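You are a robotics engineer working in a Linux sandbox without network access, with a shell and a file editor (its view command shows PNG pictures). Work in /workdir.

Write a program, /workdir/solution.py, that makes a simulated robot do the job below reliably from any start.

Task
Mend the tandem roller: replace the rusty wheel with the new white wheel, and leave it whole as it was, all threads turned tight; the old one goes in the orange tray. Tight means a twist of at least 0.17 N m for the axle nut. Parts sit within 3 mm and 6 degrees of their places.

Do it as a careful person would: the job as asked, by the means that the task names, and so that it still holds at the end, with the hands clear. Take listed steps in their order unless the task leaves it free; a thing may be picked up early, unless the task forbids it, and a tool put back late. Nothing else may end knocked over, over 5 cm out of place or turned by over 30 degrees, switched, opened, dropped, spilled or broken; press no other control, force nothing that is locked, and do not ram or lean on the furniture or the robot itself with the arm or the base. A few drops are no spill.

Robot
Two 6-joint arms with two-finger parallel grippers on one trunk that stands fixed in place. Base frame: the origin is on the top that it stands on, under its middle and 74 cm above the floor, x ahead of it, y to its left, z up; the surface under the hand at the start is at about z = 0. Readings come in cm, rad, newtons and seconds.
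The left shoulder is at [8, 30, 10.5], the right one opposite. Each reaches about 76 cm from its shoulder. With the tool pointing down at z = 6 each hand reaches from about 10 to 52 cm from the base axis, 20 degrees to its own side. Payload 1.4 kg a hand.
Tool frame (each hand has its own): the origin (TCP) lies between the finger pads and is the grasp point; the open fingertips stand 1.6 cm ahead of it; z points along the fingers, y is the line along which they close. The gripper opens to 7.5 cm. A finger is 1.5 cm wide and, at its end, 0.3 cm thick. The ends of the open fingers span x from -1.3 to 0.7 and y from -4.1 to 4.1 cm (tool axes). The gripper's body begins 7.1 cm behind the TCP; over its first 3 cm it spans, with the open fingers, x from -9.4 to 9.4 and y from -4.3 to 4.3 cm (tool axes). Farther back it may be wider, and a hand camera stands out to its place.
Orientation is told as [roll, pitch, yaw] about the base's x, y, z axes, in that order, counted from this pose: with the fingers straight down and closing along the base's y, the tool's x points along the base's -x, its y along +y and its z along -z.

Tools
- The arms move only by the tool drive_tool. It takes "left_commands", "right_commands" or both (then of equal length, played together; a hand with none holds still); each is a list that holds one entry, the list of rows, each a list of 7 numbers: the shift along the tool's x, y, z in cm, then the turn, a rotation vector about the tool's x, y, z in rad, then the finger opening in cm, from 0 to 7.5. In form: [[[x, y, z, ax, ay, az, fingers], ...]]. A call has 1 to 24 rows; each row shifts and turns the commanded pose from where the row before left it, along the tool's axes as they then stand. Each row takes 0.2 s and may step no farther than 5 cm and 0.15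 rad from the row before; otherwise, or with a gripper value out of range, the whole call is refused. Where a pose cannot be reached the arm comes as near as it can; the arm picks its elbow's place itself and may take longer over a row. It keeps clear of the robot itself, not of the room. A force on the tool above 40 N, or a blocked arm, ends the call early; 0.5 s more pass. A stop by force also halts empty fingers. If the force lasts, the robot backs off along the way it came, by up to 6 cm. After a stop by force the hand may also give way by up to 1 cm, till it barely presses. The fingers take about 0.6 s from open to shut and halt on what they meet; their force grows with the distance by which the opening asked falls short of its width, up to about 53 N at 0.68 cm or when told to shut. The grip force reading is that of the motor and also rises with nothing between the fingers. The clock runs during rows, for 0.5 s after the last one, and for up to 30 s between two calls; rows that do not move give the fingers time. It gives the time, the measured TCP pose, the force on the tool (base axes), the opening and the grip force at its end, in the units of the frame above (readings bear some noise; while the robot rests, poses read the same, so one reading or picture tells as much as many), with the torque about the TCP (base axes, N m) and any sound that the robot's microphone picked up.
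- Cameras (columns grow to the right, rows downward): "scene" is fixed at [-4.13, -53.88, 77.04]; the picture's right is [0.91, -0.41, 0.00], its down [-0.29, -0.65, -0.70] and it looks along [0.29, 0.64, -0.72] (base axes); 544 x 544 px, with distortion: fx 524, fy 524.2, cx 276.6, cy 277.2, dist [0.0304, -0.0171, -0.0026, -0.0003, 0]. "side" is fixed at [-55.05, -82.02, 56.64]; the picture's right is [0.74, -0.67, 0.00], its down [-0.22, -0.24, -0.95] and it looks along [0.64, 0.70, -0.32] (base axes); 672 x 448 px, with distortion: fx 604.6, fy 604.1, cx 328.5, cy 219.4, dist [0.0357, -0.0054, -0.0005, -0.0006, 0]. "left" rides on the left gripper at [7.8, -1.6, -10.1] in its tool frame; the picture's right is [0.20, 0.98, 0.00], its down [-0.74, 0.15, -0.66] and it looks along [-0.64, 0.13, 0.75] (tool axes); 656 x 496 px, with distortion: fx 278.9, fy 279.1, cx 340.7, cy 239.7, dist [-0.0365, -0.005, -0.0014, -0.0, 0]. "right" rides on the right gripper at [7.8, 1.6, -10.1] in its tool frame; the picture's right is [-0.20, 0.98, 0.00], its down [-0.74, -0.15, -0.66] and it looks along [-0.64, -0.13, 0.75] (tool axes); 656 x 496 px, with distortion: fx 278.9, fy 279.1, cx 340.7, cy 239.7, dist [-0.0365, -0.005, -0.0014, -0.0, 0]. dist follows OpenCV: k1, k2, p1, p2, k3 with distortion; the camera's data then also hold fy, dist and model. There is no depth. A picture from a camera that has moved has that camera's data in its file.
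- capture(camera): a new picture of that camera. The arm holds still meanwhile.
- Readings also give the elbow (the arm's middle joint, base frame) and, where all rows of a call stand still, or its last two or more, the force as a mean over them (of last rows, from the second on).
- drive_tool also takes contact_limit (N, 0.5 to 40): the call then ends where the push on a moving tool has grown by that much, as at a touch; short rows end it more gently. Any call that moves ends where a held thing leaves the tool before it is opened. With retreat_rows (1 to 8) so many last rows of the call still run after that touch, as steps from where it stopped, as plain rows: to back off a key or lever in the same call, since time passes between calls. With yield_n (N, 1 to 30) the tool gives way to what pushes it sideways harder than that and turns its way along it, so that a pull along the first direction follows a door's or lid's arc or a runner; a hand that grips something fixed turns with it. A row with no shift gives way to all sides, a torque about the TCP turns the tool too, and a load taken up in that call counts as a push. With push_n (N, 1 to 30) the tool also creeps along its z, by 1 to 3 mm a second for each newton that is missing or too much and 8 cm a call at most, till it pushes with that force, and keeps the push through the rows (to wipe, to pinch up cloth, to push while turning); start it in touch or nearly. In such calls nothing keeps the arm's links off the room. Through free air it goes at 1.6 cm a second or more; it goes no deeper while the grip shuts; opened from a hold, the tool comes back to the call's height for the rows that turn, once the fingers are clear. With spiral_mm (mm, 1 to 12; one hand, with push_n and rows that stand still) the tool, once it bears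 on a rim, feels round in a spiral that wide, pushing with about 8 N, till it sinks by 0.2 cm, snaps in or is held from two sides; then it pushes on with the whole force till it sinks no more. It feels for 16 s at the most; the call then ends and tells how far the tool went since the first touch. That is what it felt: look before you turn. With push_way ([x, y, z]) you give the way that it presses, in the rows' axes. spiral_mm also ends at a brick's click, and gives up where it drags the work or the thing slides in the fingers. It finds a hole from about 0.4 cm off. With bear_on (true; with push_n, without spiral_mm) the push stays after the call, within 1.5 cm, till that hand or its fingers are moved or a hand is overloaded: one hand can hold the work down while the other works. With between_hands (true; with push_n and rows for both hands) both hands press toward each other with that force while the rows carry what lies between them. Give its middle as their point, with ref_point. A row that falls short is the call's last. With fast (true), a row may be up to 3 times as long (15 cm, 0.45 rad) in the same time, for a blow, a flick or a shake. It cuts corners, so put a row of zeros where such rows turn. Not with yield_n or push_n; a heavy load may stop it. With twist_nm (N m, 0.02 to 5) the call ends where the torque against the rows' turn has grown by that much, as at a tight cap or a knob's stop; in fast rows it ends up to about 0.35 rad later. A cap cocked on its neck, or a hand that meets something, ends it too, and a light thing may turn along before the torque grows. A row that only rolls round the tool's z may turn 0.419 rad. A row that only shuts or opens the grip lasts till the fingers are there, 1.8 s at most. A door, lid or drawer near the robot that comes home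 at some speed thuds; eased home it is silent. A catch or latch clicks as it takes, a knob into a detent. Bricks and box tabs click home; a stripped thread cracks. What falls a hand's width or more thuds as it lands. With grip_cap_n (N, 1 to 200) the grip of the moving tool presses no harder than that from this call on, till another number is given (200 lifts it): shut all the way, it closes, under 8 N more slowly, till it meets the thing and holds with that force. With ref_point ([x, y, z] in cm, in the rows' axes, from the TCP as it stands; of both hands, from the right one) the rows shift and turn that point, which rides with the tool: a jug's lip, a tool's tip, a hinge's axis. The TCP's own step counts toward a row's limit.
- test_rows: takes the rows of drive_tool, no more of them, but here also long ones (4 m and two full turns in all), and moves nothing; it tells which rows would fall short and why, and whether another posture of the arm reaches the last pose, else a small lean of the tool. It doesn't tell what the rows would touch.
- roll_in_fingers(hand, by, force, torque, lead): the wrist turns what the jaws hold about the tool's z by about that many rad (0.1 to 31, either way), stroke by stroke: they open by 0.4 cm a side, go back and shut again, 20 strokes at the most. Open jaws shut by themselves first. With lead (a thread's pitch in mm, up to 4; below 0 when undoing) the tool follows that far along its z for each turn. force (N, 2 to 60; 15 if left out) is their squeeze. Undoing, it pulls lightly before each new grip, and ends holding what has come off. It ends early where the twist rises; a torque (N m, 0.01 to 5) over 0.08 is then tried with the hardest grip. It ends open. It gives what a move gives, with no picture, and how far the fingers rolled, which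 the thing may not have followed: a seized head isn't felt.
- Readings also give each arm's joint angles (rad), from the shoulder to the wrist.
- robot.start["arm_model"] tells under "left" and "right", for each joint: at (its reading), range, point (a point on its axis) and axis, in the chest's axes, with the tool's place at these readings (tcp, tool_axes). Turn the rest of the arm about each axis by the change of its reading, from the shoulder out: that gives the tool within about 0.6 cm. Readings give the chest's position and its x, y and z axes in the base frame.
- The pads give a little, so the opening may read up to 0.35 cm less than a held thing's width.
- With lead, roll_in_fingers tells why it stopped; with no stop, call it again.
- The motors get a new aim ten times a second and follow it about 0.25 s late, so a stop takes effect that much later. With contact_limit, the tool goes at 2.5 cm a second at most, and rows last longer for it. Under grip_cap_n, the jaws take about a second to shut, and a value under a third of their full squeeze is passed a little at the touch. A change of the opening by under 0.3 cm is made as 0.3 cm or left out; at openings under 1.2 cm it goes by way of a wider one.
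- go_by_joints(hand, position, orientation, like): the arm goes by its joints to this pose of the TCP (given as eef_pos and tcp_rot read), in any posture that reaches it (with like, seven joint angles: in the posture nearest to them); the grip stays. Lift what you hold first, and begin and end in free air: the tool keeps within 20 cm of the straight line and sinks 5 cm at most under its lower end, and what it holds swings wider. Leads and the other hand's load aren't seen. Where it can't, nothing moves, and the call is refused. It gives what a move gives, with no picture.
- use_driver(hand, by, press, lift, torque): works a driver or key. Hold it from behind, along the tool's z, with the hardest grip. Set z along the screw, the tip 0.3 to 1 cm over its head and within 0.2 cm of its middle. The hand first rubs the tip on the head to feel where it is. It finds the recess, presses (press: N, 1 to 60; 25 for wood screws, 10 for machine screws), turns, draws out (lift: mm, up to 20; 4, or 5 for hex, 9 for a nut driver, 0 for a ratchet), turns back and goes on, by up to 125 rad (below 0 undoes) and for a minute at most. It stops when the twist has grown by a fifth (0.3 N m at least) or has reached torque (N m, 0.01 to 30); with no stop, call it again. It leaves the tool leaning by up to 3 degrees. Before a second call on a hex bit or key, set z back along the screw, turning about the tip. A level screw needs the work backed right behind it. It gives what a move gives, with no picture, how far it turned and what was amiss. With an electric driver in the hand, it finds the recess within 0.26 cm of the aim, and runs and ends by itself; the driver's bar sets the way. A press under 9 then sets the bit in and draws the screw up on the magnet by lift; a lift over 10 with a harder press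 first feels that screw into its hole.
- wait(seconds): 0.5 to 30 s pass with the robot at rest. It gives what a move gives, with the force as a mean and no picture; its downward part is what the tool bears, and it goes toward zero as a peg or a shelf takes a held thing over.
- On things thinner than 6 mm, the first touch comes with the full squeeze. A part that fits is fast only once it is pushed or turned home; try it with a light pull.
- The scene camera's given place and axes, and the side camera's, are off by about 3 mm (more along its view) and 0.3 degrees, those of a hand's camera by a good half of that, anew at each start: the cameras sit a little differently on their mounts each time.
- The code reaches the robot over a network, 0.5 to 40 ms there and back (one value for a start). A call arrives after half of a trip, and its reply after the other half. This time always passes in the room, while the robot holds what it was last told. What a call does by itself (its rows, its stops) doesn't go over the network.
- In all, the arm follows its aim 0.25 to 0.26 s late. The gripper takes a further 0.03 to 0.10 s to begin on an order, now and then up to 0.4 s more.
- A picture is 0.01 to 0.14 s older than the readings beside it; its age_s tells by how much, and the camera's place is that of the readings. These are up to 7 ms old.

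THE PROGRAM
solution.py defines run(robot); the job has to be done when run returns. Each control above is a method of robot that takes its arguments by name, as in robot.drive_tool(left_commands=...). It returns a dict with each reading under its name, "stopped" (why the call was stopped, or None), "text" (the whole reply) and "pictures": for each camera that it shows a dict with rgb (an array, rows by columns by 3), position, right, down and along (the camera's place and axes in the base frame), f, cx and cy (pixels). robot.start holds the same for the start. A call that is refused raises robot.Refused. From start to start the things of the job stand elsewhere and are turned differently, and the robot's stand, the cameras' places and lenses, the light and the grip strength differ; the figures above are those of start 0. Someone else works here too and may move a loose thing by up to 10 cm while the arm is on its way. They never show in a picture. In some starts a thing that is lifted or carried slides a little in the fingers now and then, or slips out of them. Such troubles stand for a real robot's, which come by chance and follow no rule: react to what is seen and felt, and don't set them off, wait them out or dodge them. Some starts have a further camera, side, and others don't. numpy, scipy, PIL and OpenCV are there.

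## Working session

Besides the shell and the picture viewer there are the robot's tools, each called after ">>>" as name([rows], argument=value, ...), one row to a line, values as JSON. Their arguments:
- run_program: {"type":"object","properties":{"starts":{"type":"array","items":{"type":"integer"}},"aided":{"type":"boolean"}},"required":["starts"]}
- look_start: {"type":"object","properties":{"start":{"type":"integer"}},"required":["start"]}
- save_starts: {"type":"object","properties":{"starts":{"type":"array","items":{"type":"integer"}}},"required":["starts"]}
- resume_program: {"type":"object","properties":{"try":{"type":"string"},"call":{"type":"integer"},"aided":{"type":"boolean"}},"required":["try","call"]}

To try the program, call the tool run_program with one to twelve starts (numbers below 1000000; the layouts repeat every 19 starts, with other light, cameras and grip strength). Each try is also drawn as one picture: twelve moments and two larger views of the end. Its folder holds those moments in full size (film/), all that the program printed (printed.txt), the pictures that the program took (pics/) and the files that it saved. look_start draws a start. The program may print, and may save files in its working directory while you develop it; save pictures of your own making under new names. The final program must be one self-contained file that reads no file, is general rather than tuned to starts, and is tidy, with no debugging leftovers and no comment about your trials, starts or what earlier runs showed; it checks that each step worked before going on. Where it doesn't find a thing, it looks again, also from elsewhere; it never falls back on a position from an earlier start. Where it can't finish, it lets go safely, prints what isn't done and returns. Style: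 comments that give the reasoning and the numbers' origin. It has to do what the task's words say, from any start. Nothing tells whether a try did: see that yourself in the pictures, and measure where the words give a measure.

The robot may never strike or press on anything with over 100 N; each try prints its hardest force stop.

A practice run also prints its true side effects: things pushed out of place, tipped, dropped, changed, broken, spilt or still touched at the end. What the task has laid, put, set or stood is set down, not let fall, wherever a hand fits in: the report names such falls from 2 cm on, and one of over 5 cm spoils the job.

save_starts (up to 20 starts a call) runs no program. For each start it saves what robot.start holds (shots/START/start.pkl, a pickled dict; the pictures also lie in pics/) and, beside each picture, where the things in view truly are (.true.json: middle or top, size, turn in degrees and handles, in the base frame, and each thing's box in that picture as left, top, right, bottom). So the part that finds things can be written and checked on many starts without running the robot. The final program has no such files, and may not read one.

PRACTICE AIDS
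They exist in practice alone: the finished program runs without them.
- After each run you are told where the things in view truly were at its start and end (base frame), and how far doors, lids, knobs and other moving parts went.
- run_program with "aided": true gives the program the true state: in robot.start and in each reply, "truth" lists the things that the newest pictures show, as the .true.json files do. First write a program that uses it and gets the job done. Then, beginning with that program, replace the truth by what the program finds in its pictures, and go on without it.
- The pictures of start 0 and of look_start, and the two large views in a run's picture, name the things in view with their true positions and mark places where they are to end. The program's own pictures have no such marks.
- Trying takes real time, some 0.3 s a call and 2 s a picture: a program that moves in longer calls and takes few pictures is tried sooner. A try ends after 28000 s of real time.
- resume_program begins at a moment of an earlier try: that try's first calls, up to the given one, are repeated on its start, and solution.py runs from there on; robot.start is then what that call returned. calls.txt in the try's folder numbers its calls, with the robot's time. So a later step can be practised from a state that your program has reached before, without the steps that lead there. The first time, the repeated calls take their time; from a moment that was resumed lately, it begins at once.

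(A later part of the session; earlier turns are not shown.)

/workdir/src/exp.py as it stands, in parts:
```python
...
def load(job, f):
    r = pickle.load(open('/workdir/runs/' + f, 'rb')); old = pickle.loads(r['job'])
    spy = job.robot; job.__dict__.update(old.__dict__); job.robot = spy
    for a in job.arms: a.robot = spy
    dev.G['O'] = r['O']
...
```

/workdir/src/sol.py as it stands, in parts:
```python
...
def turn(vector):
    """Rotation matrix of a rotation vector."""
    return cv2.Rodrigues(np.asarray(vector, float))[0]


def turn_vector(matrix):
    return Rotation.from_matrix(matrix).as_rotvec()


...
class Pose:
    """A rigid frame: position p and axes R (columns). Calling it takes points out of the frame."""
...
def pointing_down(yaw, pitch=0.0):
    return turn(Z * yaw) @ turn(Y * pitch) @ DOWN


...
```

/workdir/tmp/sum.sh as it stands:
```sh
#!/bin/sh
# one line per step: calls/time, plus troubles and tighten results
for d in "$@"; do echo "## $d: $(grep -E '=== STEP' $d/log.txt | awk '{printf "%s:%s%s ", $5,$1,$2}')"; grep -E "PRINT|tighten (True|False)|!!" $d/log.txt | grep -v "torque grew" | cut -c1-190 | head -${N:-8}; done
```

>>> run_program(starts=[15,16,13,14,17,18], aided=true)

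```text
start 15: the program ran to its end; ended at 656 s after 327 calls; force stops 0; side effects: none; picture: runs/031_start15/film.png
truly, at the start (base frame, cm): white wheel middle [32.8, 4.6, 2.4], turned -90.0 degrees; white wheel middle [25.5, -7.5, 0.8], turned -108.0 degrees; side plate middle [33.5, 1.0, 4.1], turned -90.0 degrees; axle nut middle [32.8, 4.6, 4.2], turned -90.0 degrees; axle nut middle [32.8, -2.6, 4.2], turned -90.0 degrees; rusty wheel middle [32.8, -2.6, 2.4], turned -90.0 degrees; orange tray top [32.8, -22.5, 0.4], turned -90.0 degrees; orange tray middle [32.8, -22.5, 1.5], turned -90.0 degrees; plate gasket middle [35.8, -43.5, 2.0], turned 0.0 degrees; parts board middle [33.8, -46.5, 0.9], turned -90.0 degrees; plate nut middle [22.0, -40.7, 1.5], turned -90.0 degrees; backplate middle [35.8, -50.7, 2.1], turned 0.0 degrees; leaflet middle [54.8, 9.5, 13.3], turned -89.0 degrees; plate nut middle [22.0, -46.3, 1.5], turned -90.0 degrees; door offcut middle [37.8, -69.0, 3.2], turned -90.0 degrees; leaflet middle [58.9, -69.0, 13.3], turned -90.0 degrees
truly, at the end (base frame, cm): white wheel middle [32.8, 4.6, 2.4], turned -90.0 degrees; white wheel middle [32.8, -2.6, 2.4], turned -47.0 degrees; side plate middle [33.6, 1.1, 4.1], turned -90.0 degrees; axle nut middle [32.8, 4.6, 4.2], turned -45.0 degrees; axle nut middle [32.8, -2.6, 4.2], turned 65.0 degrees; rusty wheel middle [32.9, -22.6, 1.2], turned -136.0 degrees; orange tray top [32.8, -22.5, 0.4], turned -90.0 degrees; orange tray middle [32.8, -22.5, 1.5], turned -90.0 degrees; plate gasket middle [35.8, -43.5, 2.0], turned 0.0 degrees; parts board middle [33.8, -46.5, 0.9], turned -90.0 degrees; plate nut middle [22.0, -40.7, 1.5], turned -90.0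 degrees; backplate middle [35.8, -50.7, 2.1], turned 0.0 degrees; leaflet middle [54.8, 9.5, 13.3], turned -89.0 degrees; plate nut middle [22.0, -46.3, 1.5], turned -90.0 degrees; door offcut middle [37.8, -69.0, 3.2], turned -90.0 degrees; leaflet middle [58.9, -69.0, 13.3], turned -90.0 degrees
done

start 16: the program ran to its end; ended at 751 s after 403 calls; force stops 0; side effects: none; picture: runs/031_start16/film.png
truly, at the start (base frame, cm): white wheel middle [27.8, 4.6, 2.4], turned -90.0 degrees; white wheel middle [11.0, 7.1, 0.8], turned -127.0 degrees; side plate middle [28.5, 1.0, 4.1], turned -90.0 degrees; axle nut middle [27.8, 4.6, 4.2], turned -90.0 degrees; axle nut middle [27.8, -2.6, 4.2], turned -90.0 degrees; rusty wheel middle [27.8, -2.6, 2.4], turned -90.0 degrees; orange tray top [27.8, -22.5, 0.4], turned -90.0 degrees; orange tray middle [27.8, -22.5, 1.5], turned -90.0 degrees; plate gasket middle [30.8, -43.5, 2.0], turned 0.0 degrees; parts board middle [28.8, -46.5, 0.9], turned -90.0 degrees; backplate middle [30.8, -50.7, 2.1], turned 0.0 degrees; plate nut middle [17.0, -40.7, 1.5], turned -90.0 degrees; leaflet middle [51.0, 0.0, 13.3], turned -91.0 degrees; door offcut middle [32.8, -69.0, 3.2], turned -90.0 degrees; leaflet middle [53.9, -69.0, 13.3], turned -90.0 degrees
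truly, at the end (base frame, cm): white wheel middle [27.8, 4.6, 2.4], turned -90.0 degrees; white wheel middle [27.8, -2.6, 2.4], turned -157.0 degrees; side plate middle [28.6, 1.1, 4.1], turned -90.0 degrees; axle nut middle [27.8, 4.6, 4.2], turned -34.0 degrees; axle nut middle [27.8, -2.6, 4.2], turned 170.0 degrees; rusty wheel middle [27.8, -22.5, 1.2], turned -135.0 degrees; orange tray top [27.8, -22.5, 0.4], turned -90.0 degrees; orange tray middle [27.8, -22.5, 1.5], turned -90.0 degrees; plate gasket middle [30.8, -43.5, 2.0], turned 0.0 degrees; parts board middle [28.8, -46.5, 0.9], turned -90.0 degrees; backplate middle [30.8, -50.7, 2.1], turned 0.0 degrees; plate nut middle [17.0, -40.7, 1.5], turned -90.0 degrees; leaflet middle [51.0, 0.0, 13.3], turned -91.0 degrees; door offcut middle [32.8, -69.0, 3.2], turned -90.0 degrees; leaflet middle [53.9, -69.0, 13.3], turned -90.0 degrees
Trouble: the axle nut is not between the fingers.
Trouble: the fingers slid off the nut.
done

start 13: the program ran to its end; ended at 679 s after 360 calls; force stops 0; side effects: none; picture: runs/031_start13/film.png
truly, at the start (base frame, cm): white wheel middle [27.8, 4.6, 2.4], turned -90.0 degrees; white wheel middle [19.9, 23.0, 0.8], turned -100.0 degrees; side plate middle [28.5, 1.0, 4.1], turned -90.0 degrees; axle nut middle [27.8, 4.6, 4.2], turned -90.0 degrees; axle nut middle [27.8, -2.6, 4.2], turned -90.0 degrees; rusty wheel middle [27.8, -2.6, 2.4], turned -90.0 degrees; orange tray middle [27.8, -22.5, 1.5], turned -90.0 degrees; plate gasket middle [30.8, -43.5, 2.0], turned 0.0 degrees; parts board middle [28.8, -46.5, 0.9], turned -90.0 degrees; backplate middle [30.8, -50.7, 2.1], turned 0.0 degrees; plate nut middle [17.0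, -40.7, 1.5], turned -90.0 degrees; plate nut middle [17.0, -46.3, 1.5], turned -90.0 degrees; leaflet middle [51.3, -0.5, 13.3], turned -92.0 degrees; thumb turn middle [17.0, -52.1, 1.9], turned -90.0 degrees; door offcut middle [32.8, -69.0, 3.2], turned -90.0 degrees; leaflet middle [53.9, -69.0, 13.3], turned -90.0 degrees
truly, at the end (base frame, cm): white wheel middle [27.8, 4.6, 2.4], turned -90.0 degrees; white wheel middle [27.8, -2.6, 2.4], turned -175.0 degrees; side plate middle [28.5, 0.9, 4.1], turned -90.0 degrees; axle nut middle [27.8, 4.6, 4.2], turned -27.0 degrees; axle nut middle [27.8, -2.6, 4.2], turned -57.0 degrees; rusty wheel middle [27.5, -22.6, 1.2], turned -135.0 degrees; orange tray top [27.8, -22.5, 0.4], turned -90.0 degrees; orange tray middle [27.8, -22.5, 1.5], turned -90.0 degrees; plate gasket middle [30.8, -43.5, 2.0], turned 0.0 degrees; parts board middle [28.8, -46.5, 0.9], turned -90.0 degrees; backplate middle [30.8, -50.7, 2.1], turned 0.0 degrees; plate nut middle [17.0, -40.7, 1.5], turned -90.0 degrees; leaflet middle [51.3, -0.5, 13.3], turned -92.0 degrees; plate nut middle [17.0, -46.3, 1.5], turned -90.0 degrees; thumb turn middle [17.0, -52.1, 1.9], turned -90.0 degrees; door offcut middle [32.8, -69.0, 3.2], turned -90.0 degrees
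Trouble: a move of the left hand fell short.
Trouble: the fingers met something on their way down.
done

start 14: the program ran to its end; ended at 651 s after 321 calls; force stops 0; side effects: none; picture: runs/031_start14/film.png
truly, at the start (base frame, cm): white wheel middle [27.8, 9.6, 2.4], turned -90.0 degrees; white wheel middle [22.0, 30.0, 0.8], turned -60.0 degrees; side plate middle [28.5, 6.0, 4.1], turned -90.0 degrees; axle nut middle [27.8, 9.6, 4.2], turned -90.0 degrees; axle nut middle [27.8, 2.4, 4.2], turned -90.0 degrees; rusty wheel middle [27.8, 2.4, 2.4], turned -90.0 degrees; orange tray top [27.8, -17.5, 0.4], turned -90.0 degrees; plate gasket middle [30.8, -38.5, 2.0], turned 0.0 degrees; parts board middle [28.8, -41.5, 0.9], turned -90.0 degrees; orange tray middle [27.8, -17.5, 1.5], turned -90.0 degrees; backplate middle [30.8, -45.7, 2.1], turned 0.0 degrees; leaflet middle [47.6, 3.3, 13.3], turned -90.0 degrees; door offcut middle [32.8, -64.0, 3.2], turned -90.0 degrees; leaflet middle [53.9, -64.0, 13.3], turned -90.0 degrees
truly, at the end (base frame, cm): white wheel middle [27.8, 9.6, 2.4], turned -90.0 degrees; white wheel middle [27.8, 2.4, 2.4], turned -165.0 degrees; side plate middle [28.5, 6.1, 4.1], turned -90.0 degrees; axle nut middle [27.8, 9.6, 4.2], turned 130.0 degrees; axle nut middle [27.8, 2.4, 4.2], turned 0.0 degrees; rusty wheel middle [27.8, -17.7, 1.2], turned -120.0 degrees; orange tray top [27.8, -17.5, 0.4], turned -90.0 degrees; plate gasket middle [30.8, -38.5, 2.0], turned 0.0 degrees; orange tray middle [27.8, -17.5, 1.5], turned -90.0 degrees; parts board middle [28.8, -41.5, 0.9], turned -90.0 degrees; backplate middle [30.8, -45.7, 2.1], turned 0.0 degrees; leaflet middle [47.6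, 3.3, 13.3], turned -90.0 degrees; door offcut middle [32.8, -64.0, 3.2], turned -90.0 degrees; leaflet middle [53.9, -64.0, 13.3], turned -90.0 degrees
Trouble: a move of the left hand fell short.
Trouble: a move of the left hand fell short.
done

start 17: the program ran to its end; ended at 659 s after 374 calls; force stops 0; side effects: none; picture: runs/031_start17/film.png
truly, at the start (base frame, cm): white wheel middle [37.8, 9.6, 2.4], turned -90.0 degrees; white wheel middle [21.5, 18.6, 0.8], turned 46.0 degrees; side plate middle [38.5, 6.0, 4.1], turned -90.0 degrees; axle nut middle [37.8, 9.6, 4.2], turned -90.0 degrees; axle nut middle [37.8, 2.4, 4.2], turned -90.0 degrees; rusty wheel middle [37.8, 2.4, 2.4], turned -90.0 degrees; orange tray top [37.8, -17.5, 0.4], turned -90.0 degrees; plate gasket middle [40.8, -38.5, 2.0], turned 0.0 degrees; orange tray middle [37.8, -17.5, 1.5], turned -90.0 degrees; parts board middle [38.8, -41.5, 0.9], turned -90.0 degrees; plate nut middle [27.0, -35.7, 1.5], turned -90.0 degrees; backplate middle [40.8, -45.7, 2.1], turned 0.0 degrees; plate nut middle [27.0, -41.3, 1.5], turned -90.0 degrees; thumb turn middle [27.0, -47.1, 1.9], turned -90.0 degrees; leaflet middle [62.1, 10.3, 13.3], turned -94.0 degrees; door offcut middle [42.8, -64.0, 3.2], turned -90.0 degrees
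truly, at the end (base frame, cm): white wheel middle [37.8, 9.6, 2.4], turned -90.0 degrees; white wheel middle [37.8, 2.4, 2.4], turned 136.0 degrees; side plate middle [38.5, 6.0, 4.1], turned -90.0 degrees; axle nut middle [37.8, 9.6, 4.2], turned -45.0 degrees; axle nut middle [37.8, 2.4, 4.2], turned -45.0 degrees; rusty wheel middle [37.6, -17.8, 1.2], turned -15.0 degrees; orange tray top [37.8, -17.5, 0.4], turned -90.0 degrees; plate gasket middle [40.8, -38.5, 2.0], turned 0.0 degrees; parts board middle [38.8, -41.5, 0.9], turned -90.0 degrees; orange tray middle [37.8, -17.5, 1.5], turned -90.0 degrees; plate nut middle [27.0, -35.7, 1.5], turned -90.0 degrees; backplate middle [40.8, -45.7, 2.1], turned 0.0 degrees; plate nut middle [27.0, -41.3, 1.5], turned -90.0 degrees; thumb turn middle [27.0, -47.1, 1.9], turned -90.0 degrees; leaflet middle [62.1, 10.3, 13.3], turned -94.0 degrees; door offcut middle [42.8, -64.0, 3.2], turned -90.0 degrees
done

start 18: the program ran to its end; ended at 649 s after 331 calls; force stops 0; side effects: none; picture: runs/031_start18/film.png
truly, at the start (base frame, cm): white wheel middle [27.8, 9.6, 2.4], turned -90.0 degrees; white wheel middle [16.4, 13.4, 0.8], turned -51.0 degrees; side plate middle [28.5, 6.0, 4.1], turned -90.0 degrees; axle nut middle [27.8, 9.6, 4.2], turned -90.0 degrees; axle nut middle [27.8, 2.4, 4.2], turned -90.0 degrees; rusty wheel middle [27.8, 2.4, 2.4], turned -90.0 degrees; orange tray top [27.8, -17.5, 0.4], turned -90.0 degrees; plate gasket middle [30.8, -38.5, 2.0], turned 0.0 degrees; parts board middle [28.8, -41.5, 0.9], turned -90.0 degrees; orange tray middle [27.8, -17.5, 1.5], turned -90.0 degrees; backplate middle [30.8, -45.7, 2.1], turned 0.0 degrees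; leaflet middle [49.0, 16.2, 13.3], turned -75.0 degrees; plate nut middle [17.0, -35.7, 1.5], turned -90.0 degrees; plate nut middle [17.0, -41.3, 1.5], turned -90.0 degrees; thumb turn middle [17.0, -47.1, 1.9], turned -90.0 degrees; door offcut middle [32.8, -64.0, 3.2], turned -90.0 degrees
truly, at the end (base frame, cm): white wheel middle [27.8, 9.6, 2.4], turned -90.0 degrees; white wheel middle [27.8, 2.4, 2.4], turned -51.0 degrees; side plate middle [28.5, 6.1, 4.1], turned -90.0 degrees; axle nut middle [27.8, 9.6, 4.2], turned 131.0 degrees; axle nut middle [27.8, 2.4, 4.2], turned 8.0 degrees; rusty wheel middle [27.7, -17.5, 1.2], turned -135.0 degrees; orange tray top [27.8, -17.5, 0.4], turned -90.0 degrees; plate gasket middle [30.8, -38.5, 2.0], turned 0.0 degrees; parts board middle [28.8, -41.5, 0.9], turned -90.0 degrees; orange tray middle [27.8, -17.5, 1.5], turned -90.0 degrees; backplate middle [30.8, -45.7, 2.1], turned 0.0 degrees; leaflet middle [49.0, 16.2, 13.3], turned -75.0 degrees; plate nut middle [17.0, -35.7, 1.5], turned -90.0 degrees; plate nut middle [17.0, -41.3, 1.5], turned -90.0 degrees; thumb turn middle [17.0, -47.1, 1.9], turned -90.0 degrees; door offcut middle [32.8, -64.0, 3.2], turned -90.0 degrees
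done
```

```bash
cd /workdir; N=10 sh tmp/sum.sh runs/031_start*; grep -n -B14 -A12 "PRINT Trouble" runs/031_start13/log.txt | cut -c1-220 | head -80
```

```text
## runs/031_start13: 0:[20s] 1:[56s] 2:[56s] 3:[45117s] 4:[99246s] 5:[117270s] 6:[118270s] 7:[140299s] 8:[177336s] 9:[204362s] 10:[258503s] 
[145 308s] !! ["left hand out of reach, approached as far as the arm can: row 1 (row 1: the arm would meet the robot's body; s"]
[146 308s] PRINT Trouble: a move of the left hand fell short.
[256 500s] tighten True [0.   0.18 0.24 0.3  0.32]
[283 536s] PRINT Trouble: the fingers met something on their way down.
[357 672s] tighten True [0.   0.21 0.26 0.3  0.28]
[360 679s] PRINT done
## runs/031_start14: 0:[20s] 1:[55s] 2:[55s] 3:[50114s] 4:[89226s] 5:[112248s] 6:[117255s] 7:[138283s] 8:[174322s] 9:[197346s] 10:[259499s] 
[144 292s] !! ["left hand out of reach, approached as far as the arm can: row 1 (row 1: the arm would meet the robot's body; s"]
[145 293s] PRINT Trouble: a move of the left hand fell short.
[147 295s] !! ["left hand out of reach, approached as far as the arm can: row 2 (row 2: the arm would meet the robot's body; s"]
[148 296s] PRINT Trouble: a move of the left hand fell short.
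[257 497s] tighten True [0.   0.18 0.22 0.27 0.41]
[317 644s] tighten True [0.   0.1  0.19 0.26 0.32 0.37]
[321 651s] PRINT done
## runs/031_start15: 0:[20s] 1:[55s] 2:[55s] 3:[56127s] 4:[108255s] 5:[125277s] 6:[129283s] 7:[148305s] 8:[173329s] 9:[200359s] 10:[261502s] 
[259 500s] tighten True [0.   0.19 0.25 0.28 0.34]
[324 650s] tighten True [0.   0.18 0.23 0.16 0.17 0.23 0.3  0.34]
[327 656s] PRINT done
## runs/031_start16: 0:[20s] 1:[56s] 2:[56s] 3:[49122s] 4:[119289s] 5:[143318s] 6:[147324s] 7:[165345s] 8:[196376s] 9:[222405s] 10:[316574s] 
[86 237s] PRINT Trouble: the axle nut is not between the fingers.
[98 259s] !! ['stopped in row 11 (right hand): the held thing left the tool; the commanded pose is now the measured one']
[99 260s] PRINT Trouble: the fingers slid off the nut.
[314 572s] tighten True [0.   0.26 0.21 0.2  0.21 0.25 0.35 0.41]
[399 743s] tighten True [0.   0.29 0.34]
[403 751s] PRINT done
## runs/031_start17: 0:[20s] 1:[55s] 2:[55s] 3:[51121s] 4:[101236s] 5:[123256s] 6:[124256s] 7:[149291s] 8:[183325s] 9:[211353s] 10:[295515s] 
[293 512s] tighten True [0.   0.25 0.21 0.12 0.19 0.21 0.42 0.43]
[371 653s] tighten True [0.   0.18 0.23 0.26 0.31 0.34]
[374 659s] PRINT done
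## runs/031_start18: 0:[20s] 1:[55s] 2:[1318s] 3:[52127s] 4:[98244s] 5:[123267s] 6:[124267s] 7:[146296s] 8:[176330s] 9:[204357s] 10:[272503s] 
[270 501s] tighten True [0.   0.24 0.3  0.35]
[328 643s] tighten True [0.   0.24 0.28 0.33]
[331 649s] PRINT done
159-[136 295s] look right 63 0.77 corr [-0.03 -0.05 -0.  ] [-0.1 -0.2  0. ] at [ -0.23 -23.62   2.76] yaw 15 tilt 0.4 w 4.73
160-[136 295s]    held rusty wheel 85 0.97 [ -0.19 -23.58   1.03] tilt 0.3 yaw 15.2 [-0.03  0.03  1.73] x [-0.02  0.    0.01 -0.   -0.01  0.  ] true [ -0.1 -23.6   1. ] tilt 1 yaw -135.0
161-[137 296s]    travel [  0.07 -23.54   1.93] -> [ -0.29 -23.63   2.04] yaw 15 tilt 0.2 w 4.73 g 51.0 F [-0.7, -0.5, 6.0] T 0.03
162-[138 297s]    jaws 6.3 [ -0.29 -23.62   2.01] yaw 15 tilt 0.1 w 6.34 g 0.1 F [0.4, 0.2, 1.4] T 0.01
163-[139 299s]    travel [ -0.29 -23.62   4.71] -> [ -0.08 -23.61   4.8 ] yaw 15 tilt 0.7 w 6.34 g 0.1 F [-0.4, 0.3, -2.9] T 0.0
164-[140 299s] look right 72 0.84 corr [ 0.06  0.01 -0.03] [-0.1 -0.  -0.2] at [ -0.02 -23.59   4.77] yaw 15 tilt 0.6 w 6.34
165-[140 299s]    seen1 rusty wheel 75 0.85 [ -0.25 -23.62   0.31] tilt 1.2 yaw 15.0 1.0 true [ -0.3 -23.6   0.4] tilt 0 yaw -135.0
166-[140 299s] === STEP 7 put the new wheel on real 568s
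167-[140 299s] go left [-7.83 21.74  1.8 ] -30 tilt 0
168-[140 299s] go right [ 12.29 -30.26  13.14] 0 tilt 1
169-[141 300s]    travel [ -0.02 -23.59   5.84] -> [  0.12 -23.53   5.84] yaw 15 tilt 1.1 w 6.34 g 0.1 F [-0.2, 0.0, -3.7] T -0.01
170-[144 307s] look left 49 0.92 corr [ 0.14 -0.01  0.1 ] [-0.2 -0.3  0.2] at [-7.75 21.79  4.69] yaw -30 tilt 0.3 w 6.26
171-[144 307s]    seen1 new white wheel 84 0.95 [-8.   21.97  0.03] tilt 0.2 yaw -0.0 1.0 true [-7.9 22.   0. ] tilt 0 yaw -100.0
172-[145 308s] !! ["left hand out of reach, approached as far as the arm can: row 1 (row 1: the arm would meet the robot's body; s"]
173:[146 308s] PRINT Trouble: a move of the left hand fell short.
174-[146 308s] RECOVER left None
175-[147 309s]    jaws 7.46 [-7.75 21.8   4.7 ] yaw -30 tilt 0.4 w 7.45 g 0.0 F [0.3, 0.9, 0.4] T 0.0
176-[147 309s] go left [-8.   21.97  1.83] 15 tilt 0
177-[149 312s] look left 70 0.81 corr [ 0.01 -0.12 -0.03] [-0.2 -0.3 -0.4] at [-7.99 21.81  4.43] yaw 14 tilt 0.8 w 6.26
178-[149 312s]    seen1 new white wheel 86 0.98 [-7.95 21.96 -0.04] tilt 0.2 yaw -0.0 1.0 true [-7.9 22.   0. ] tilt 0 yaw -100.0
179-[150 314s]    travel [-7.95 21.96  1.76] -> [-7.99 21.97  1.58] yaw 15 tilt 0.7 w 6.26 g 0.0 F [-0.5, -0.7, 1.7] T -0.05
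180-[151 315s]    settle 0.28 calls 1
181-[152 316s]    jaws 3.8 [-7.93 21.95  1.73] yaw 15 tilt 0.2 w 4.7 g 50.2 F [0.7, -1.2, -0.7] T 0.0
182-[153 317s]    travel [-7.93 21.95  2.98] -> [-7.84 21.94  2.98] yaw 15 tilt 0.2 w 4.7 g 50.7 F [0.5, -0.9, -3.2] T -0.01
183-[154 317s] look left 69 0.83 corr [ 0.    0.03 -0.05] [ 0.1 -0.1  0.1] at [-7.83 21.97  2.93] yaw 15 tilt 0.2 w 4.7
184-[154 317s]    held new white wheel 82 0.93 [-7.86 21.94  1.16] tilt 0.6 yaw 15.1 [ 0.03 -0.02  1.77] x [ 0.02 -0.02  0.01  0.   -0.01  0.  ] true [-7.9 21.9  1.3] tilt 0 yaw -100.0
185-[154 317s] go left [ 0.05 -3.64  3.37] -60 tilt 1
--
315-[271 515s]    held axle nut 55 0.98 [-0.09 -3.59  4.69] tilt 0.2 yaw -91.1 [0.04 0.   1.87] x [ 0.01  0.01 -0.02 -0.   -0.01 -0.  ] true [-0.1 -3.5  4.8] tilt 0 yaw -35.0
316-[273 517s] look left 72 1.0 corr [ 0.04 -0.02  0.09] [ 0.  -0.  -0.1] at [ 0.03 -3.73  5.99] yaw -91 tilt 0.1 w 2.29
317-[273 517s]    held axle nut 55 0.98 [ 0.02 -3.64  4.15] tilt 1.2 yaw -90.7 [ 0.08 -0.01  1.85] x [ 0.04 -0.01 -0.03 -0.    0.02  0.  ] true [ 0.  -3.6  4.2] tilt 0 yaw -34.0
318-[274 518s]    travel [ 0.02 -3.65  5.85] -> [ 0.01 -3.75  6.06] yaw -90 tilt 1.3 w 2.29 g 46.8 F [3.1, -6.7, 4.0] T -0.04
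319-[275 519s]    jaws 3.8 [ 0.01 -3.74  6.04] yaw -90 tilt 1.3 w 3.78 g 0.1 F [0.9, -3.2, 1.8] T 0.01
320-[276 520s]    travel [ 0.01 -3.74  8.34] -> [ 0.14 -3.86  8.3 ] yaw -90 tilt 1.6 w 3.78 g 0.1 F [1.3, -3.6, -1.1] T 0.02
321-[277 520s] look left 75 1.0 corr [-0.01  0.02 -0.13] [ 0.1 -0.1  0.1] at [ 0.13 -3.84  8.16] yaw -90 tilt 1.6 w 3.78
322-[277 520s]    seen1 axle nut 55 0.98 [ 0.02 -3.64  4.15] tilt 0.5 yaw -90.3 0.98 true [ 0.  -3.6  4.2] tilt 0 yaw -34.0
323-[277 520s] go right [ 0.  -3.6  6.1] 172 tilt 0
324-[277 520s] go left [12.19 28.65 11.42] 0 tilt 1
325-[281 533s] look right 164 0.95 corr [-0.02 -0.01  0.02] [ 0.   0.9 -0.3] at [-0.15 -3.81  8.34] yaw 172 tilt 0.4 w 3.83
326-[281 533s]    height axle nut 56 1.0 [ 0.04 -3.56  4.29] tilt 0.0 yaw -90.1  true [ 0.  -3.6  4.2] tilt 0 yaw -34.0
327-[282 534s]    travel [ 0.   -3.6   8.34] -> [-0.15 -3.82  8.28] yaw 172 tilt 0.2 w 3.83 g 0.1 F [-1.5, -3.4, -0.6] T 0.06
328-[283 536s]    travel [ 0.   -3.6   6.19] -> [-0.32 -4.24  6.98] yaw 172 tilt 1.2 w 3.82 g 0.0 F [0.2, 0.2, 13.1] T 0.08
329:[283 536s] PRINT Trouble: the fingers met something on their way down.
330-[283 536s] RECOVER right None
331-[284 537s]    jaws 5.02 [-0.13 -4.21  5.56] yaw 172 tilt 1.6 w 5.02 g 0.1 F [-1.3, 0.0, 1.1] T -0.04
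332-[285 538s]    travel [-0.13 -4.21  8.46] -> [-0.24 -4.39  8.44] yaw 172 tilt 1.3 w 5.02 g 0.1 F [-0.6, -0.8, -2.2] T 0.01
333-[285 538s] go right [ 0.  -3.6  6.1] 172 tilt 0
334-[287 540s] look right 168 0.98 corr [-0.04  0.04 -0.02] [0.1 0.1 0.2] at [ 0.   -3.71  8.05] yaw 172 tilt 0.6 w 3.82
335-[287 540s]    height axle nut 56 1.0 [ 0.05 -3.58  4.26] tilt 0.0 yaw -0.1  true [ 0.  -3.6  4.2] tilt 0 yaw -38.0
336-[288 541s]    travel [ 0.   -3.6   6.16] -> [-0.12 -3.96  5.64] yaw 172 tilt 1.0 w 3.82 g 0.0 F [-0.3, 0.3, 1.4] T -0.02
337-[294 545s]    settle 1.7 calls 6
338-[295 550s]    roll -235 [ 0.02 -3.59  5.79] yaw -61 tilt 1.3 w 2.29 g 47.0 F [3.7, 2.5, 3.2] T 0.08 true [ 0.  -3.6  4.1] tilt 0 yaw 88.0
339-[296 554s]    roll 233 [-0.19 -3.9   6.  ] yaw 171 tilt 0.3 w 3.8 g 0.0 F [1.3, 3.4, 1.2] T -0.05 true [ 0.  -3.6  4.1] tilt 0 yaw 89.0
340-[297 555s]    settle 0.72 calls 1
341-[298 560s]    roll -235 [ 0.03 -3.62  5.8 ] yaw -61 tilt 1.0 w 2.27 g 47.1 F [2.9, 2.3, 2.2] T 0.08 true [ 0.  -3.6  4.1] tilt 0 yaw -142.0
```

```bash
cd /workdir; awk -F'[][ ]' '$2>=80 && $2<=119' runs/031_start16/log.txt | cut -c1-200 | head -100; grep -n -B6 -A14 "PRINT Trouble" runs/031_start14/log.txt | cut -c1-170 | head -40
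```

```text
[80 216s]    travel [ 0.07 -3.86  6.75] -> [ 0.04 -3.92  5.92] yaw 169 tilt 1.1 w 2.26 g 51.0 F [-1.8, -3.0, -12.3] T -0.03
[81 221s]    roll -235 [-0.02 -3.69  5.84] yaw -65 tilt 0.2 w 3.77 g 0.0 F [4.0, 3.2, 0.5] T 0.04 true [ 0.  -3.6  4.1] tilt 0 yaw -15.0
[82 221s] look right 74 1.0 corr [-0.06 -0.02  0.03] [0.1 0.1 0.4] at [-0.08 -3.71  5.87] yaw -65 tilt 0.2 w 3.77
[82 221s]    height axle nut 56 1.0 [ 0.01 -3.63  4.07] tilt 0.1 yaw -0.0  true [ 0.  -3.6  4.1] tilt 0 yaw -15.0
[83 226s]    roll 235 [ 0.03 -3.94  6.01] yaw 169 tilt 1.0 w 2.24 g 48.9 F [0.5, -0.5, -6.5] T -0.07 true [ 0.  -3.6  4.2] tilt 0 yaw -143.0
[84 231s]    roll -235 [-0.01 -3.67  5.96] yaw -65 tilt 0.3 w 3.85 g 0.2 F [3.6, 1.7, 0.2] T -0.01 true [ 0.  -3.6  4.2] tilt 0 yaw -143.0
[85 236s]    roll 235 [ 0.03 -3.7   6.69] yaw 170 tilt 0.1 w 2.21 g 56.3 F [-1.4, 0.3, -2.3] T -0.04 true [ 0.  -3.4  4.9] tilt 1 yaw 93.0
[86 237s]    travel [ 0.03 -3.7   7.49] -> [ 0.06 -3.73  7.59] yaw 170 tilt 0.3 w 1.35 g 0.1 F [-0.4, -0.6, -2.2] T -0.02
[86 237s] PRINT Trouble: the axle nut is not between the fingers.
[86 237s] RECOVER right axle nut
[87 238s]    jaws 3.8 [ 0.03 -3.76  7.63] yaw 170 tilt 0.1 w 3.82 g 0.0 F [-0.3, 0.6, -2.6] T -0.04
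[88 239s]    travel [ 0.03 -3.76  9.87] -> [ 0.11 -3.67 10.05] yaw 170 tilt 0.2 w 3.82 g 0.1 F [0.2, 0.0, -2.0] T -0.05
[88 239s] go right [-1.9  -6.06  9.  ] 51 tilt 0
[91 245s] look right 143 0.99 corr [-0.06  0.2  -0.07] [ 0.1 -0.2 -0. ] at [-1.92 -5.9   8.77] yaw 52 tilt 0.1 w 7.49
[91 245s]    seen1 axle nut 65 0.98 [ 0.09 -3.54  4.12] tilt 0.2 yaw 169.8 1.0 true [ 0.  -3.6  4.2] tilt 0 yaw 94.0
[91 245s]    seen4 axle nut 65 0.98 [ 0.09 -3.54  4.12] tilt 0.2 yaw 169.8 1.0 true [ 0.  -3.6  4.2] tilt 0 yaw 94.0
[91 245s] go right [ 0.09 -3.54  6.02] 50 tilt 0
[93 247s] look right 138 0.97 corr [ 0.06 -0.02 -0.07] [-0.1 -0.3  0. ] at [ 0.16 -3.7   8.1 ] yaw 50 tilt 0.5 w 3.8
[93 247s]    seen1 axle nut 56 1.0 [-0.01 -3.58  4.21] tilt 0.3 yaw 169.8 1.0 true [ 0.  -3.6  4.2] tilt 0 yaw 94.0
[93 247s] go right [ 0.  -3.6  6.1] -66 tilt 0
[95 253s] look right 80 1.0 corr [ 0.01 -0.14  0.07] [-0.1 -0.  -0.3] at [ 0.11 -3.97  8.28] yaw -66 tilt 0.4 w 3.8
[95 253s]    height axle nut 56 1.0 [-0.01 -3.66  4.09] tilt 0.0 yaw 0.2  true [ 0.  -3.6  4.2] tilt 0 yaw 94.0
[96 254s]    travel [ 0.   -3.6   8.28] -> [ 0.09 -3.74  8.29] yaw -66 tilt 0.4 w 3.8 g 0.1 F [-2.0, -2.6, -1.0] T 0.1
[97 255s]    travel [ 0.   -3.6   5.99] -> [ 0.06 -3.7   5.89] yaw -66 tilt 0.4 w 3.8 g 0.0 F [0.4, -0.4, 1.6] T -0.01
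[98 259s] !! ['stopped in row 11 (right hand): the held thing left the tool; the commanded pose is now the measured one']
[99 260s]    roll 235 [ 1.03 -2.13  6.16] yaw 69 tilt 4.2 w 1.4 g 0.1 F [0.9, 0.5, -1.2] T -0.06 true [ 0.  -3.6  4.2] tilt 0 yaw 79.0
[99 260s] PRINT Trouble: the fingers slid off the nut.
[99 260s] RECOVER right None
[100 261s]    jaws 2.5999999999999996 [ 0.76 -2.08  6.2 ] yaw 69 tilt 4.0 w 2.6 g 0.0 F [-0.1, 1.0, 0.6] T -0.05
[101 262s]    travel [ 0.76 -2.08  8.24] -> [ 0.85 -1.92  8.23] yaw 69 tilt 4.0 w 2.6 g 0.0 F [-0.5, 0.1, -2.5] T 0.0
[101 262s] go right [-1.87 -5.94  9.  ] 52 tilt 0
[103 264s] look right 139 0.98 corr [-0.08  0.23 -0.06] [0.3 0.1 0.2] at [-2.05 -5.65  8.74] yaw 52 tilt 0.5 w 7.46
[103 264s]    seen1 axle nut 66 1.0 [ 0.02 -3.59  4.18] tilt 0.3 yaw 0.0 1.0 true [ 0.  -3.6  4.2] tilt 0 yaw 79.0
[103 264s]    seen4 axle nut 66 1.0 [ 0.02 -3.59  4.18] tilt 0.3 yaw 0.0 1.0 true [ 0.  -3.6  4.2] tilt 0 yaw 79.0
[103 264s] go right [ 0.02 -3.59  6.08] 45 tilt 0
[105 267s] look right 142 0.95 corr [ 0.01 -0.08 -0.03] [-0.  -0.1  0.1] at [-0.02 -3.59  8.16] yaw 45 tilt 0.1 w 3.77
[105 267s]    seen1 axle nut 56 1.0 [ 0.   -3.59  4.17] tilt 0.1 yaw 0.0 1.0 true [ 0.  -3.6  4.2] tilt 0 yaw 79.0
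[105 267s] go right [ 0.   -3.6   6.07] -66 tilt 0
[107 272s] look right 80 1.0 corr [-0.01 -0.14  0.08] [-0.3 -0.  -0.3] at [ 0.06 -3.8   8.34] yaw -66 tilt 0.4 w 3.77
[107 272s]    height axle nut 56 1.0 [-0.02 -3.66  4.09] tilt 0.0 yaw 0.2  true [ 0.  -3.6  4.2] tilt 0 yaw 79.0
[108 273s]    travel [ 0.   -3.6   5.99] -> [ 0.1  -3.6   5.98] yaw -66 tilt 0.3 w 3.77 g 0.1 F [0.0, -0.9, 1.9] T 0.06
[109 278s]    roll 235 [ 0.02 -3.57  6.87] yaw 168 tilt 0.2 w 2.26 g 51.4 F [0.2, 0.0, -3.0] T -0.06 true [ 0.1 -3.3  5. ] tilt 0 yaw -47.0
[110 279s]    travel [ 0.02 -3.57  7.67] -> [ 0.09 -3.46  7.72] yaw 169 tilt 0.2 w 2.26 g 50.6 F [-0.1, 0.2, -1.8] T -0.02
[111 279s] look right 158 0.98 corr [0.01 0.29 0.  ] [ 0.3  0.2 -0. ] at [ 0.1  -3.16  7.72] yaw 169 tilt 0.6 w 2.26
[111 279s]    held axle nut 56 1.0 [ 0.13 -3.15  5.82] tilt 1.1 yaw 168.6 [ 0.04 -0.01  1.91] x [ 0.09 -0.01  0.02 -0.   -0.01 -0.  ] true [ 0.1 -3.2  5.8] tilt 0 yaw -47.0
[112 279s] overview scene
[113 279s] look right 158 0.98 corr [-0.01 -0.03  0.  ] [-0.1  0.1  0. ] at [ 0.09 -3.19  7.73] yaw 169 tilt 0.6 w 2.26
[113 279s] spot axle nut [-9.5  -2.68  0.  ]
[113 279s] go right [-9.48 -2.63  1.91] 60 tilt 1
[115 285s] look right 80 0.89 corr [ 0.11 -0.14 -0.05] [-0.4  0.1 -0.3] at [-9.42 -2.84  2.89] yaw 60 tilt 1.1 w 2.26
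[115 285s]    held axle nut 55 0.98 [-9.47 -2.94  1.03] tilt 1.1 yaw 60.2 [ 0.08 -0.    1.86] x [ 0.04  0.01 -0.05  0.    0.01  0.  ] true [-9.4 -2.9  1. ] tilt 1 yaw -155.0
[116 286s]    travel [-9.46 -2.61  1.66] -> [-9.41 -2.73  1.88] yaw 60 tilt 0.3 w 2.26 g 51.3 F [0.7, 0.6, 5.4] T 0.03
[117 287s]    jaws 3.8 [-9.4  -2.75  1.92] yaw 60 tilt 0.4 w 3.77 g 0.1 F [-0.5, 0.6, 1.0] T 0.01
[118 289s]    travel [-9.4  -2.75  4.13] -> [-9.31 -2.68  4.21] yaw 60 tilt 0.5 w 3.77 g 0.1 F [0.4, -0.6, -2.3] T 0.01
[119 289s] look right 87 0.9 corr [-0.02  0.1  -0.02] [-0.1 -0.1  0. ] at [-9.34 -2.57  4.19] yaw 60 tilt 0.4 w 3.77
[119 289s]    seen1 axle nut 56 1.0 [-9.48 -2.82  0.09] tilt 0.3 yaw 60.1 1.0 true [-9.4 -2.9  0. ] tilt 0 yaw -155.0
[119 289s] === STEP 4 lift the side plate off real 541s
[119 289s] go left [2.61 0.   5.4 ] -90 tilt 0
[119 289s] go right [ 12.15 -30.23  12.58] 0 tilt 2
159-[138 283s] go right [ 12.11 -35.21  12.24] 0 tilt 1
160-[139 284s]    travel [ -0.22 -23.78   5.5 ] -> [ -0.2  -23.78   5.53] yaw 30 tilt 0.8 w 6.35 g 0.0 F [-0.7, 0.4, -2.0] T 0.05
161-[142 290s] look left 68 0.82 corr [ 0.   -0.16  0.17] [-0.5 -0.6 -0.1] at [-6.18 23.28  4.46] yaw 0 tilt 0.2 w 6.29
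162-[142 290s]    seen1 new white wheel 81 0.92 [-5.87 24.03  0.05] tilt 0.6 yaw -0.0 1.0 true [-5.8 24.   0. ] tilt 0 yaw -60.0
163-[143 291s]    travel [-5.87 24.03  4.46] -> [-5.99 23.94  4.45] yaw 0 tilt 0.2 w 6.29 g 0.1 F [-3.0, -0.7, -1.0] T 0.05
164-[144 292s] !! ["left hand out of reach, approached as far as the arm can: row 1 (row 1: the arm would meet the robot's body; s"]
165:[145 293s] PRINT Trouble: a move of the left hand fell short.
166-[145 293s] RECOVER left None
167-[146 294s]    jaws 7.49 [-5.81 23.87  4.41] yaw 0 tilt 0.3 w 7.49 g 0.0 F [-0.9, -0.1, -0.6] T -0.03
168-[146 294s] go left [-5.87 24.03  1.85] -45 tilt 0
169-[147 295s] !! ["left hand out of reach, approached as far as the arm can: row 2 (row 2: the arm would meet the robot's body; s"]
170:[148 296s] PRINT Trouble: a move of the left hand fell short.
171-[148 296s] RECOVER left None
172-[149 297s]    jaws 7.49 [-5.81 23.89  4.41] yaw -1 tilt 0.2 w 7.49 g 0.1 F [0.0, 0.0, 0.1] T -0.04
173-[149 297s] go left [-5.87 24.03  1.85] 45 tilt 0
174-[151 300s] look left 22 0.59 NOFIX [0. 0. 0.] [0. 0. 0.] at [-5.9  24.11  4.52] yaw 45 tilt 0.9 w 6.29
175-[151 300s]    seen1 new white wheel 77 0.88 [-5.91 24.17  0.05] tilt 0.7 yaw 0.0 1.0 true [-5.8 24.   0. ] tilt 0 yaw -60.0
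176-[152 302s]    travel [-5.91 24.17  1.85] -> [-5.97 24.17  1.77] yaw 45 tilt 0.2 w 6.29 g 0.1 F [-0.2, -1.3, 2.0] T 0.02
177-[153 303s]    jaws 3.8 [-5.94 24.16  1.75] yaw 45 tilt 0.0 w 4.58 g 41.9 F [0.9, 0.0, 4.4] T -0.07
178-[154 304s]    travel [-5.94 24.16  2.9 ] -> [-5.95 24.17  2.92] yaw 45 tilt 0.6 w 4.58 g 41.8 F [-0.2, -1.0, -2.7] T -0.02
179-[155 304s] look left 13 0.48 NOFIX [0. 0. 0.] [0. 0. 0.] at [-5.95 24.17  2.92] yaw 45 tilt 0.6 w 4.58
180-[155 304s]    held new white wheel 76 0.86 [-5.97 24.12  1.21] tilt 0.9 yaw 45.4 [ 0.06 -0.01  1.71] x [ 0.09 -0.01  0.01  0.    0.02 -0.  ] true [-5.9 24.   1.1] til
181-[155 304s] go left [ 0.02 -3.62  3.31] -60 tilt 1
182-[157 309s] look left 68 0.99 corr [-0.    0.1   0.05] [ 0.4 -0.1  0.5] at [-0.1  -3.44  7.58] yaw -60 tilt 1.2 w 4.58
183-[157 309s]    held new white wheel 71 0.81 [-0.09 -3.45  5.85] tilt 0.6 yaw -59.6 [ 0.02 -0.01  1.73] x [-0.04 -0.    0.02  0.   -0.01 -0.  ] true [ 0.  -3.5  5.8] ti
184-[158 310s]    travel [ 0.01 -3.6   6.53] -> [ 0.1  -3.65  6.56] yaw -60 tilt 1.1 w 4.58 g 42.2 F [0.4, 0.0, 1.9] T 0.02
```

```bash
cd /workdir; python3 - <<'E'
import pickle, numpy as np
np.set_printoptions(linewidth=200, suppress=True, precision=3)
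f=open('runs/031_start16/calls.pkl','rb'); C=[]
while True:
    try: C.append(pickle.load(f))
    except EOFError: break
for c in C:
    if c['n'] in (85,86,97,98,99,100,109):
        r=c['r']; print(c['n'],c['k'],r['time_s'],r['right_eef_pos'],r['right_tcp_rot'],r['right_joint angles'],r['right_gripper_width'],r['right_wrist_force'],r['stopped'])
        if c['n'] in (98,):
            print(np.array(c['kw']['right_commands'][0])); print(r['text'])
E
cat runs/031_start16/printed.txt | head; ls runs/031_start16 | grep -v "^v0"
```

```text
85 drive_tool 235.9 [28.42, -4.32, 6.61] [0.056, -0.042, 2.911] [0.963, 0.276, 0.0, 1.74, 1.194, 1.552, -1.948] 2.21 [-1.4, 0.3, -2.3] None
86 drive_tool 236.8 [28.45, -4.35, 7.5] [0.052, -0.04, 2.913] [0.963, 0.267, 0.0, 1.717, 1.223, 1.552, -1.951] 1.35 [-0.4, -0.6, -2.2] None
97 drive_tool 255.4 [28.37, -3.96, 6.02] [-0.079, -0.007, -1.195] [0.731, 0.298, 0.0, 1.74, 1.178, 1.55, 1.925] 3.8 [0.4, -0.4, 1.6] None
98 drive_tool 258.8 [29.34, -2.68, 6.4] [0.028, -0.009, 1.161] [0.883, 0.518, 0.0, 1.41, 1.211, 1.541, -0.276] 1.4 [0.6, 0.4, 0.1] stopped in row 11 (right hand): the held thing left the tool; the commanded pose is now the measured one
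[[ 0.     0.     0.     0.     0.     0.     1.4  ]
 [-0.413  0.154 -0.841 -0.009  0.004 -0.31   1.4  ]
 [ 0.168 -0.02  -0.051  0.001 -0.001 -0.246  1.4  ]
 [ 0.114  0.033 -0.043  0.001 -0.001 -0.245  1.4  ]
 [-0.068  0.02  -0.037  0.001 -0.001 -0.24   1.4  ]
 [-0.072  0.02  -0.022  0.001 -0.001 -0.24   1.4  ]
 [-0.077  0.018 -0.007  0.001 -0.001 -0.24   1.4  ]
 [-0.081  0.014  0.007  0.002 -0.001 -0.241  1.4  ]
 [-0.1    0.012  0.023  0.002 -0.002 -0.241  1.4  ]
 [-0.043  0.001  0.002  0.002 -0.006 -0.242  1.4  ]
 [ 0.171  0.049 -0.305  0.006 -0.016 -0.242  1.4  ]
 [-0.058 -0.007  0.048  0.001  0.    -0.242  1.4  ]
 [-0.048 -0.     0.054  0.001  0.001 -0.242  1.4  ]
 [-0.043  0.01   0.058  0.     0.001 -0.243  1.4  ]
 [-0.045  0.022  0.06  -0.     0.001 -0.243  1.4  ]
 [-0.053  0.032  0.06  -0.001  0.    -0.243  1.4  ]
 [ 0.066  0.046  0.053 -0.    -0.    -0.24   1.4  ]
 [ 0.241  0.522  0.046 -0.003 -0.002 -0.158  1.4  ]
 [ 0.082 -0.342 -1.539  0.011  0.004 -0.     1.4  ]
 [ 0.     0.     0.     0.     0.     0.     1.4  ]
 [ 0.     0.     0.     0.     0.     0.     1.4  ]]
time_s: 258.8
left_eef_pos: [40.61, 29.52, 12.36]
left_tcp_rot: [-0.014, -0.03, -0.028]
left_wrist_force: [0.1, 0.2, -0.6]
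left_wrist_torque: [0.03, -0.02, 0.0]
left_gripper_width: 3.77
left_grasp_force: 0.1
left_joint angles: [0.009, 0.436, 0.0, 1.292, 1.384, 1.557, -0.019]
left_elbow: [19.2, 29.9, 34.39]
right_eef_pos: [29.34, -2.68, 6.4]
right_tcp_rot: [0.028, -0.009, 1.161]
right_wrist_force: [0.6, 0.4, 0.1]
right_wrist_torque: [0.06, 0.02, 0.08]
right_gripper_width: 1.4
right_grasp_force: 0.1
right_joint angles: [0.883, 0.518, 0.0, 1.41, 1.211, 1.541, -0.276]
right_elbow: [15.63, -18.31, 33.4]
right joints allow a turn about the tool's z of: [2.443, -1.745]
chest position: [-0.01, -0.0, 10.48]
chest axes: [[1.0, 0.0, 0.0], [0.0, 1.0, 0.0], [0.0, 0.0, 1.0]]
stopped in row 11 (right hand): the held thing left the tool; the commanded pose is now the measured one
99 go_by_joints 259.5 [29.3, -2.64, 6.4] [0.028, -0.01, 1.155] [0.885, 0.518, 0.0, 1.41, 1.211, 1.541, -0.272] 1.4 [0.9, 0.5, -1.2] None
100 drive_tool 260.7 [29.03, -2.58, 6.46] [0.04, -0.007, 1.157] [0.887, 0.518, 0.0, 1.41, 1.218, 1.531, -0.272] 2.6 [-0.1, 1.0, 0.6] None
109 drive_tool 278.4 [28.48, -4.26, 6.82] [0.056, -0.054, 2.892] [0.958, 0.284, 0.0, 1.719, 1.211, 1.539, -1.937] 2.26 [0.2, 0.0, -3.0] None
Trouble: the axle nut is not between the fingers.
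Trouble: the fingers slid off the nut.
done
calls.pkl
calls.txt
film
film.png
log.txt
pics
printed.txt
solution.py
start.pkl
state0.pkl
state1.pkl
state10.pkl
state2.pkl
state3.pkl
state4.pkl
state5.pkl
state6.pkl
state7.pkl
state8.pkl
state9.pkl
```

```bash
cd /workdir; cat src/exp.py | head -40; cat > src/exp2.py <<'E'
import pickle, numpy as np
from sol import *
def selfmap(job):
    out = []
    for arm in job.arms:
        sgn = np.sign(arm.pivots[0][1])
        here = arm.read_pose
        for bearing in ((0.5, 0, -0.5, -1.0, -1.3, -1.6, -1.9) if sgn > 0 else (0, -1.0, -1.6)):
            for z, pitch in ((1.8, 0), (5, 0), (10, 0), (1.8, -0.25), (1.8, 0.25)):
                if pitch and bearing not in (0, -1.0): continue
                for twist in np.radians(np.arange(-105, 106, 21)):
                    b = bearing * sgn
                    rs = np.arange(32, 10, -1.0)
                    poses = [Pose(arm.pivots[0] * (1, 1, 0) + turn(Z * b) @ (r, 0, z), pointing_down(b + twist, pitch)) for r in rs]
                    mid = Pose(arm.pivots[0] * (1, 1, 0) + turn(Z * b / 2) @ (32, 0, 10), pointing_down((b + twist) / 2))
                    rows, t = [], here
                    for p in [mid] + poses:
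                        s = t.inv * p; t = p
                        rows.append([round(float(v), 6) for v in (*s.p, *turn_vector(s.R), 6.3)])
                    try:
                        r = job.robot.r.test_rows(**{arm.side + '_commands': [rows]})
                        text = r['text']
                    except job.robot.Refused as e:
                        text = 'REF ' + str(e)
                    out.append((arm.side, b, z, pitch, twist, text))
    pickle.dump(out, open('selfmap.pkl', 'wb'))
E
cat > solution.py <<'E'
import sys
sys.path.insert(0, '/workdir/src')
import dev, exp2
def run(robot):
    dev.run(robot, only=exp2.selfmap)
E
```

```text
from sol import *
import dev, pickle, traceback
def load(job, f):
    r = pickle.load(open('/workdir/runs/' + f, 'rb')); old = pickle.loads(r['job'])
    spy = job.robot; job.__dict__.update(old.__dict__); job.robot = spy
    for a in job.arms: a.robot = spy
    dev.G['O'] = r['O']
def feed(self, arm, target, method, err):
    part, stir = arm.part, 0.0
    holes = np.outer((-1, 1) if part is self.plate else (0,), Y * STUD_Y)
    entry = target.moved(Z * (STUD_TOP + 0.3 - target.p[2]) + err)
    arm.travel(entry * arm.held.inv, 0.5)
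    arm.settle(entry * arm.held.inv, arm.held.p, (0.09, 0.15, 0.015, 0.1), 3)
    self.measure(arm); bias = np.zeros(3); stirs = 0
    for k in range(9):
        left = part.pose(holes)[:, 2].max() - target.p[2]
        off = (part.pose.p - target.p) * (1, 1, 0)
        if left < 0.1 and np.linalg.norm(off) < 0.2: return f'ok stirs {stirs}'
        stirs += bool(stir)
        if stir and method == 'builtin':
            r = self.robot.drive_tool(**{arm.side + '_commands': [[[0.] * 6 + [arm.opening]] * 2]}, push_n=8, spiral_mm=4)
            dev.log('builtin', r['stopped'], [l for l in r['text'].split('\n') if 'spiral' in l or 'felt' in l or 'sank' in l]); arm.read(r); arm.anchor()
        else:
            bias = np.clip(bias - off, -0.6, 0.6) if stir and method == 'bias' else bias * 0
            goal = target.moved(bias + err * (k == 0) + Z * max(left - (0.4 if stir else 0.7), -0.3)) * arm.held.inv
            spiral = [goal.moved(stir * s * turn(Z * s * 5 * np.pi) @ X) for s in np.linspace(1, 0, 20)]
            arm.follow(arm.between(arm.pose, goal, 0.25) + spiral * bool(stir), free=False)
        self.measure(arm)
        sunk = left - (part.pose(holes)[:, 2].max() - target.p[2])
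        stir = 0.0 if sunk > (0.3 if k else 0.45) else min(stir + 0.3, 0.6)
    return f'FAIL stirs {stirs}'
def feeding(f, side, z):
    def go(job):
        try:
            load(job, f); arm = job.busy; rng = np.random.default_rng(1)
            target = job.best_hold(arm, arm.part, arm.held, job.roller.seat(side, z))[1] * arm.held
            for k in range(12):
                method = ['builtin', 'bias', 'plain'][k % 3]; err = 0.25 * turn(Z * (k // 3) * 1.6) @ X; t = job.robot.t
                res = feed(job, arm, target, method, err)
                dev.log('RESULT', method, res, round(job.robot.t - t))
```

>>> run_program(starts=[14], aided=true)

```text
start 14: the program ran to its end; ended at 7 s after 420 calls; force stops 0; side effects: none; picture: runs/032_start14/film.png
truly, at the start (base frame, cm): white wheel middle [27.8, 9.6, 2.4], turned -90.0 degrees; white wheel middle [22.0, 30.0, 0.8], turned -60.0 degrees; side plate middle [28.5, 6.0, 4.1], turned -90.0 degrees; axle nut middle [27.8, 9.6, 4.2], turned -90.0 degrees; axle nut middle [27.8, 2.4, 4.2], turned -90.0 degrees; rusty wheel middle [27.8, 2.4, 2.4], turned -90.0 degrees; orange tray top [27.8, -17.5, 0.4], turned -90.0 degrees; plate gasket middle [30.8, -38.5, 2.0], turned 0.0 degrees; parts board middle [28.8, -41.5, 0.9], turned -90.0 degrees; orange tray middle [27.8, -17.5, 1.5], turned -90.0 degrees; backplate middle [30.8, -45.7, 2.1], turned 0.0 degrees; leaflet middle [47.6, 3.3, 13.3], turned -90.0 degrees; door offcut middle [32.8, -64.0, 3.2], turned -90.0 degrees; leaflet middle [53.9, -64.0, 13.3], turned -90.0 degrees
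truly, at the end (base frame, cm): white wheel middle [27.8, 9.6, 2.4], turned -90.0 degrees; white wheel middle [22.0, 30.0, 0.8], turned -60.0 degrees; side plate middle [28.5, 6.0, 4.1], turned -90.0 degrees; axle nut middle [27.8, 9.6, 4.2], turned -90.0 degrees; axle nut middle [27.8, 2.4, 4.2], turned -90.0 degrees; rusty wheel middle [27.8, 2.4, 2.4], turned -90.0 degrees; orange tray top [27.8, -17.5, 0.4], turned -90.0 degrees; plate gasket middle [30.8, -38.5, 2.0], turned 0.0 degrees; parts board middle [28.8, -41.5, 0.9], turned -90.0 degrees; orange tray middle [27.8, -17.5, 1.5], turned -90.0 degrees; backplate middle [30.8, -45.7, 2.1], turned 0.0 degrees; leaflet middle [47.6, 3.3, 13.3], turned -90.0 degrees; door offcut middle [32.8, -64.0, 3.2], turned -90.0 degrees; leaflet middle [53.9, -64.0, 13.3], turned -90.0 degrees
```

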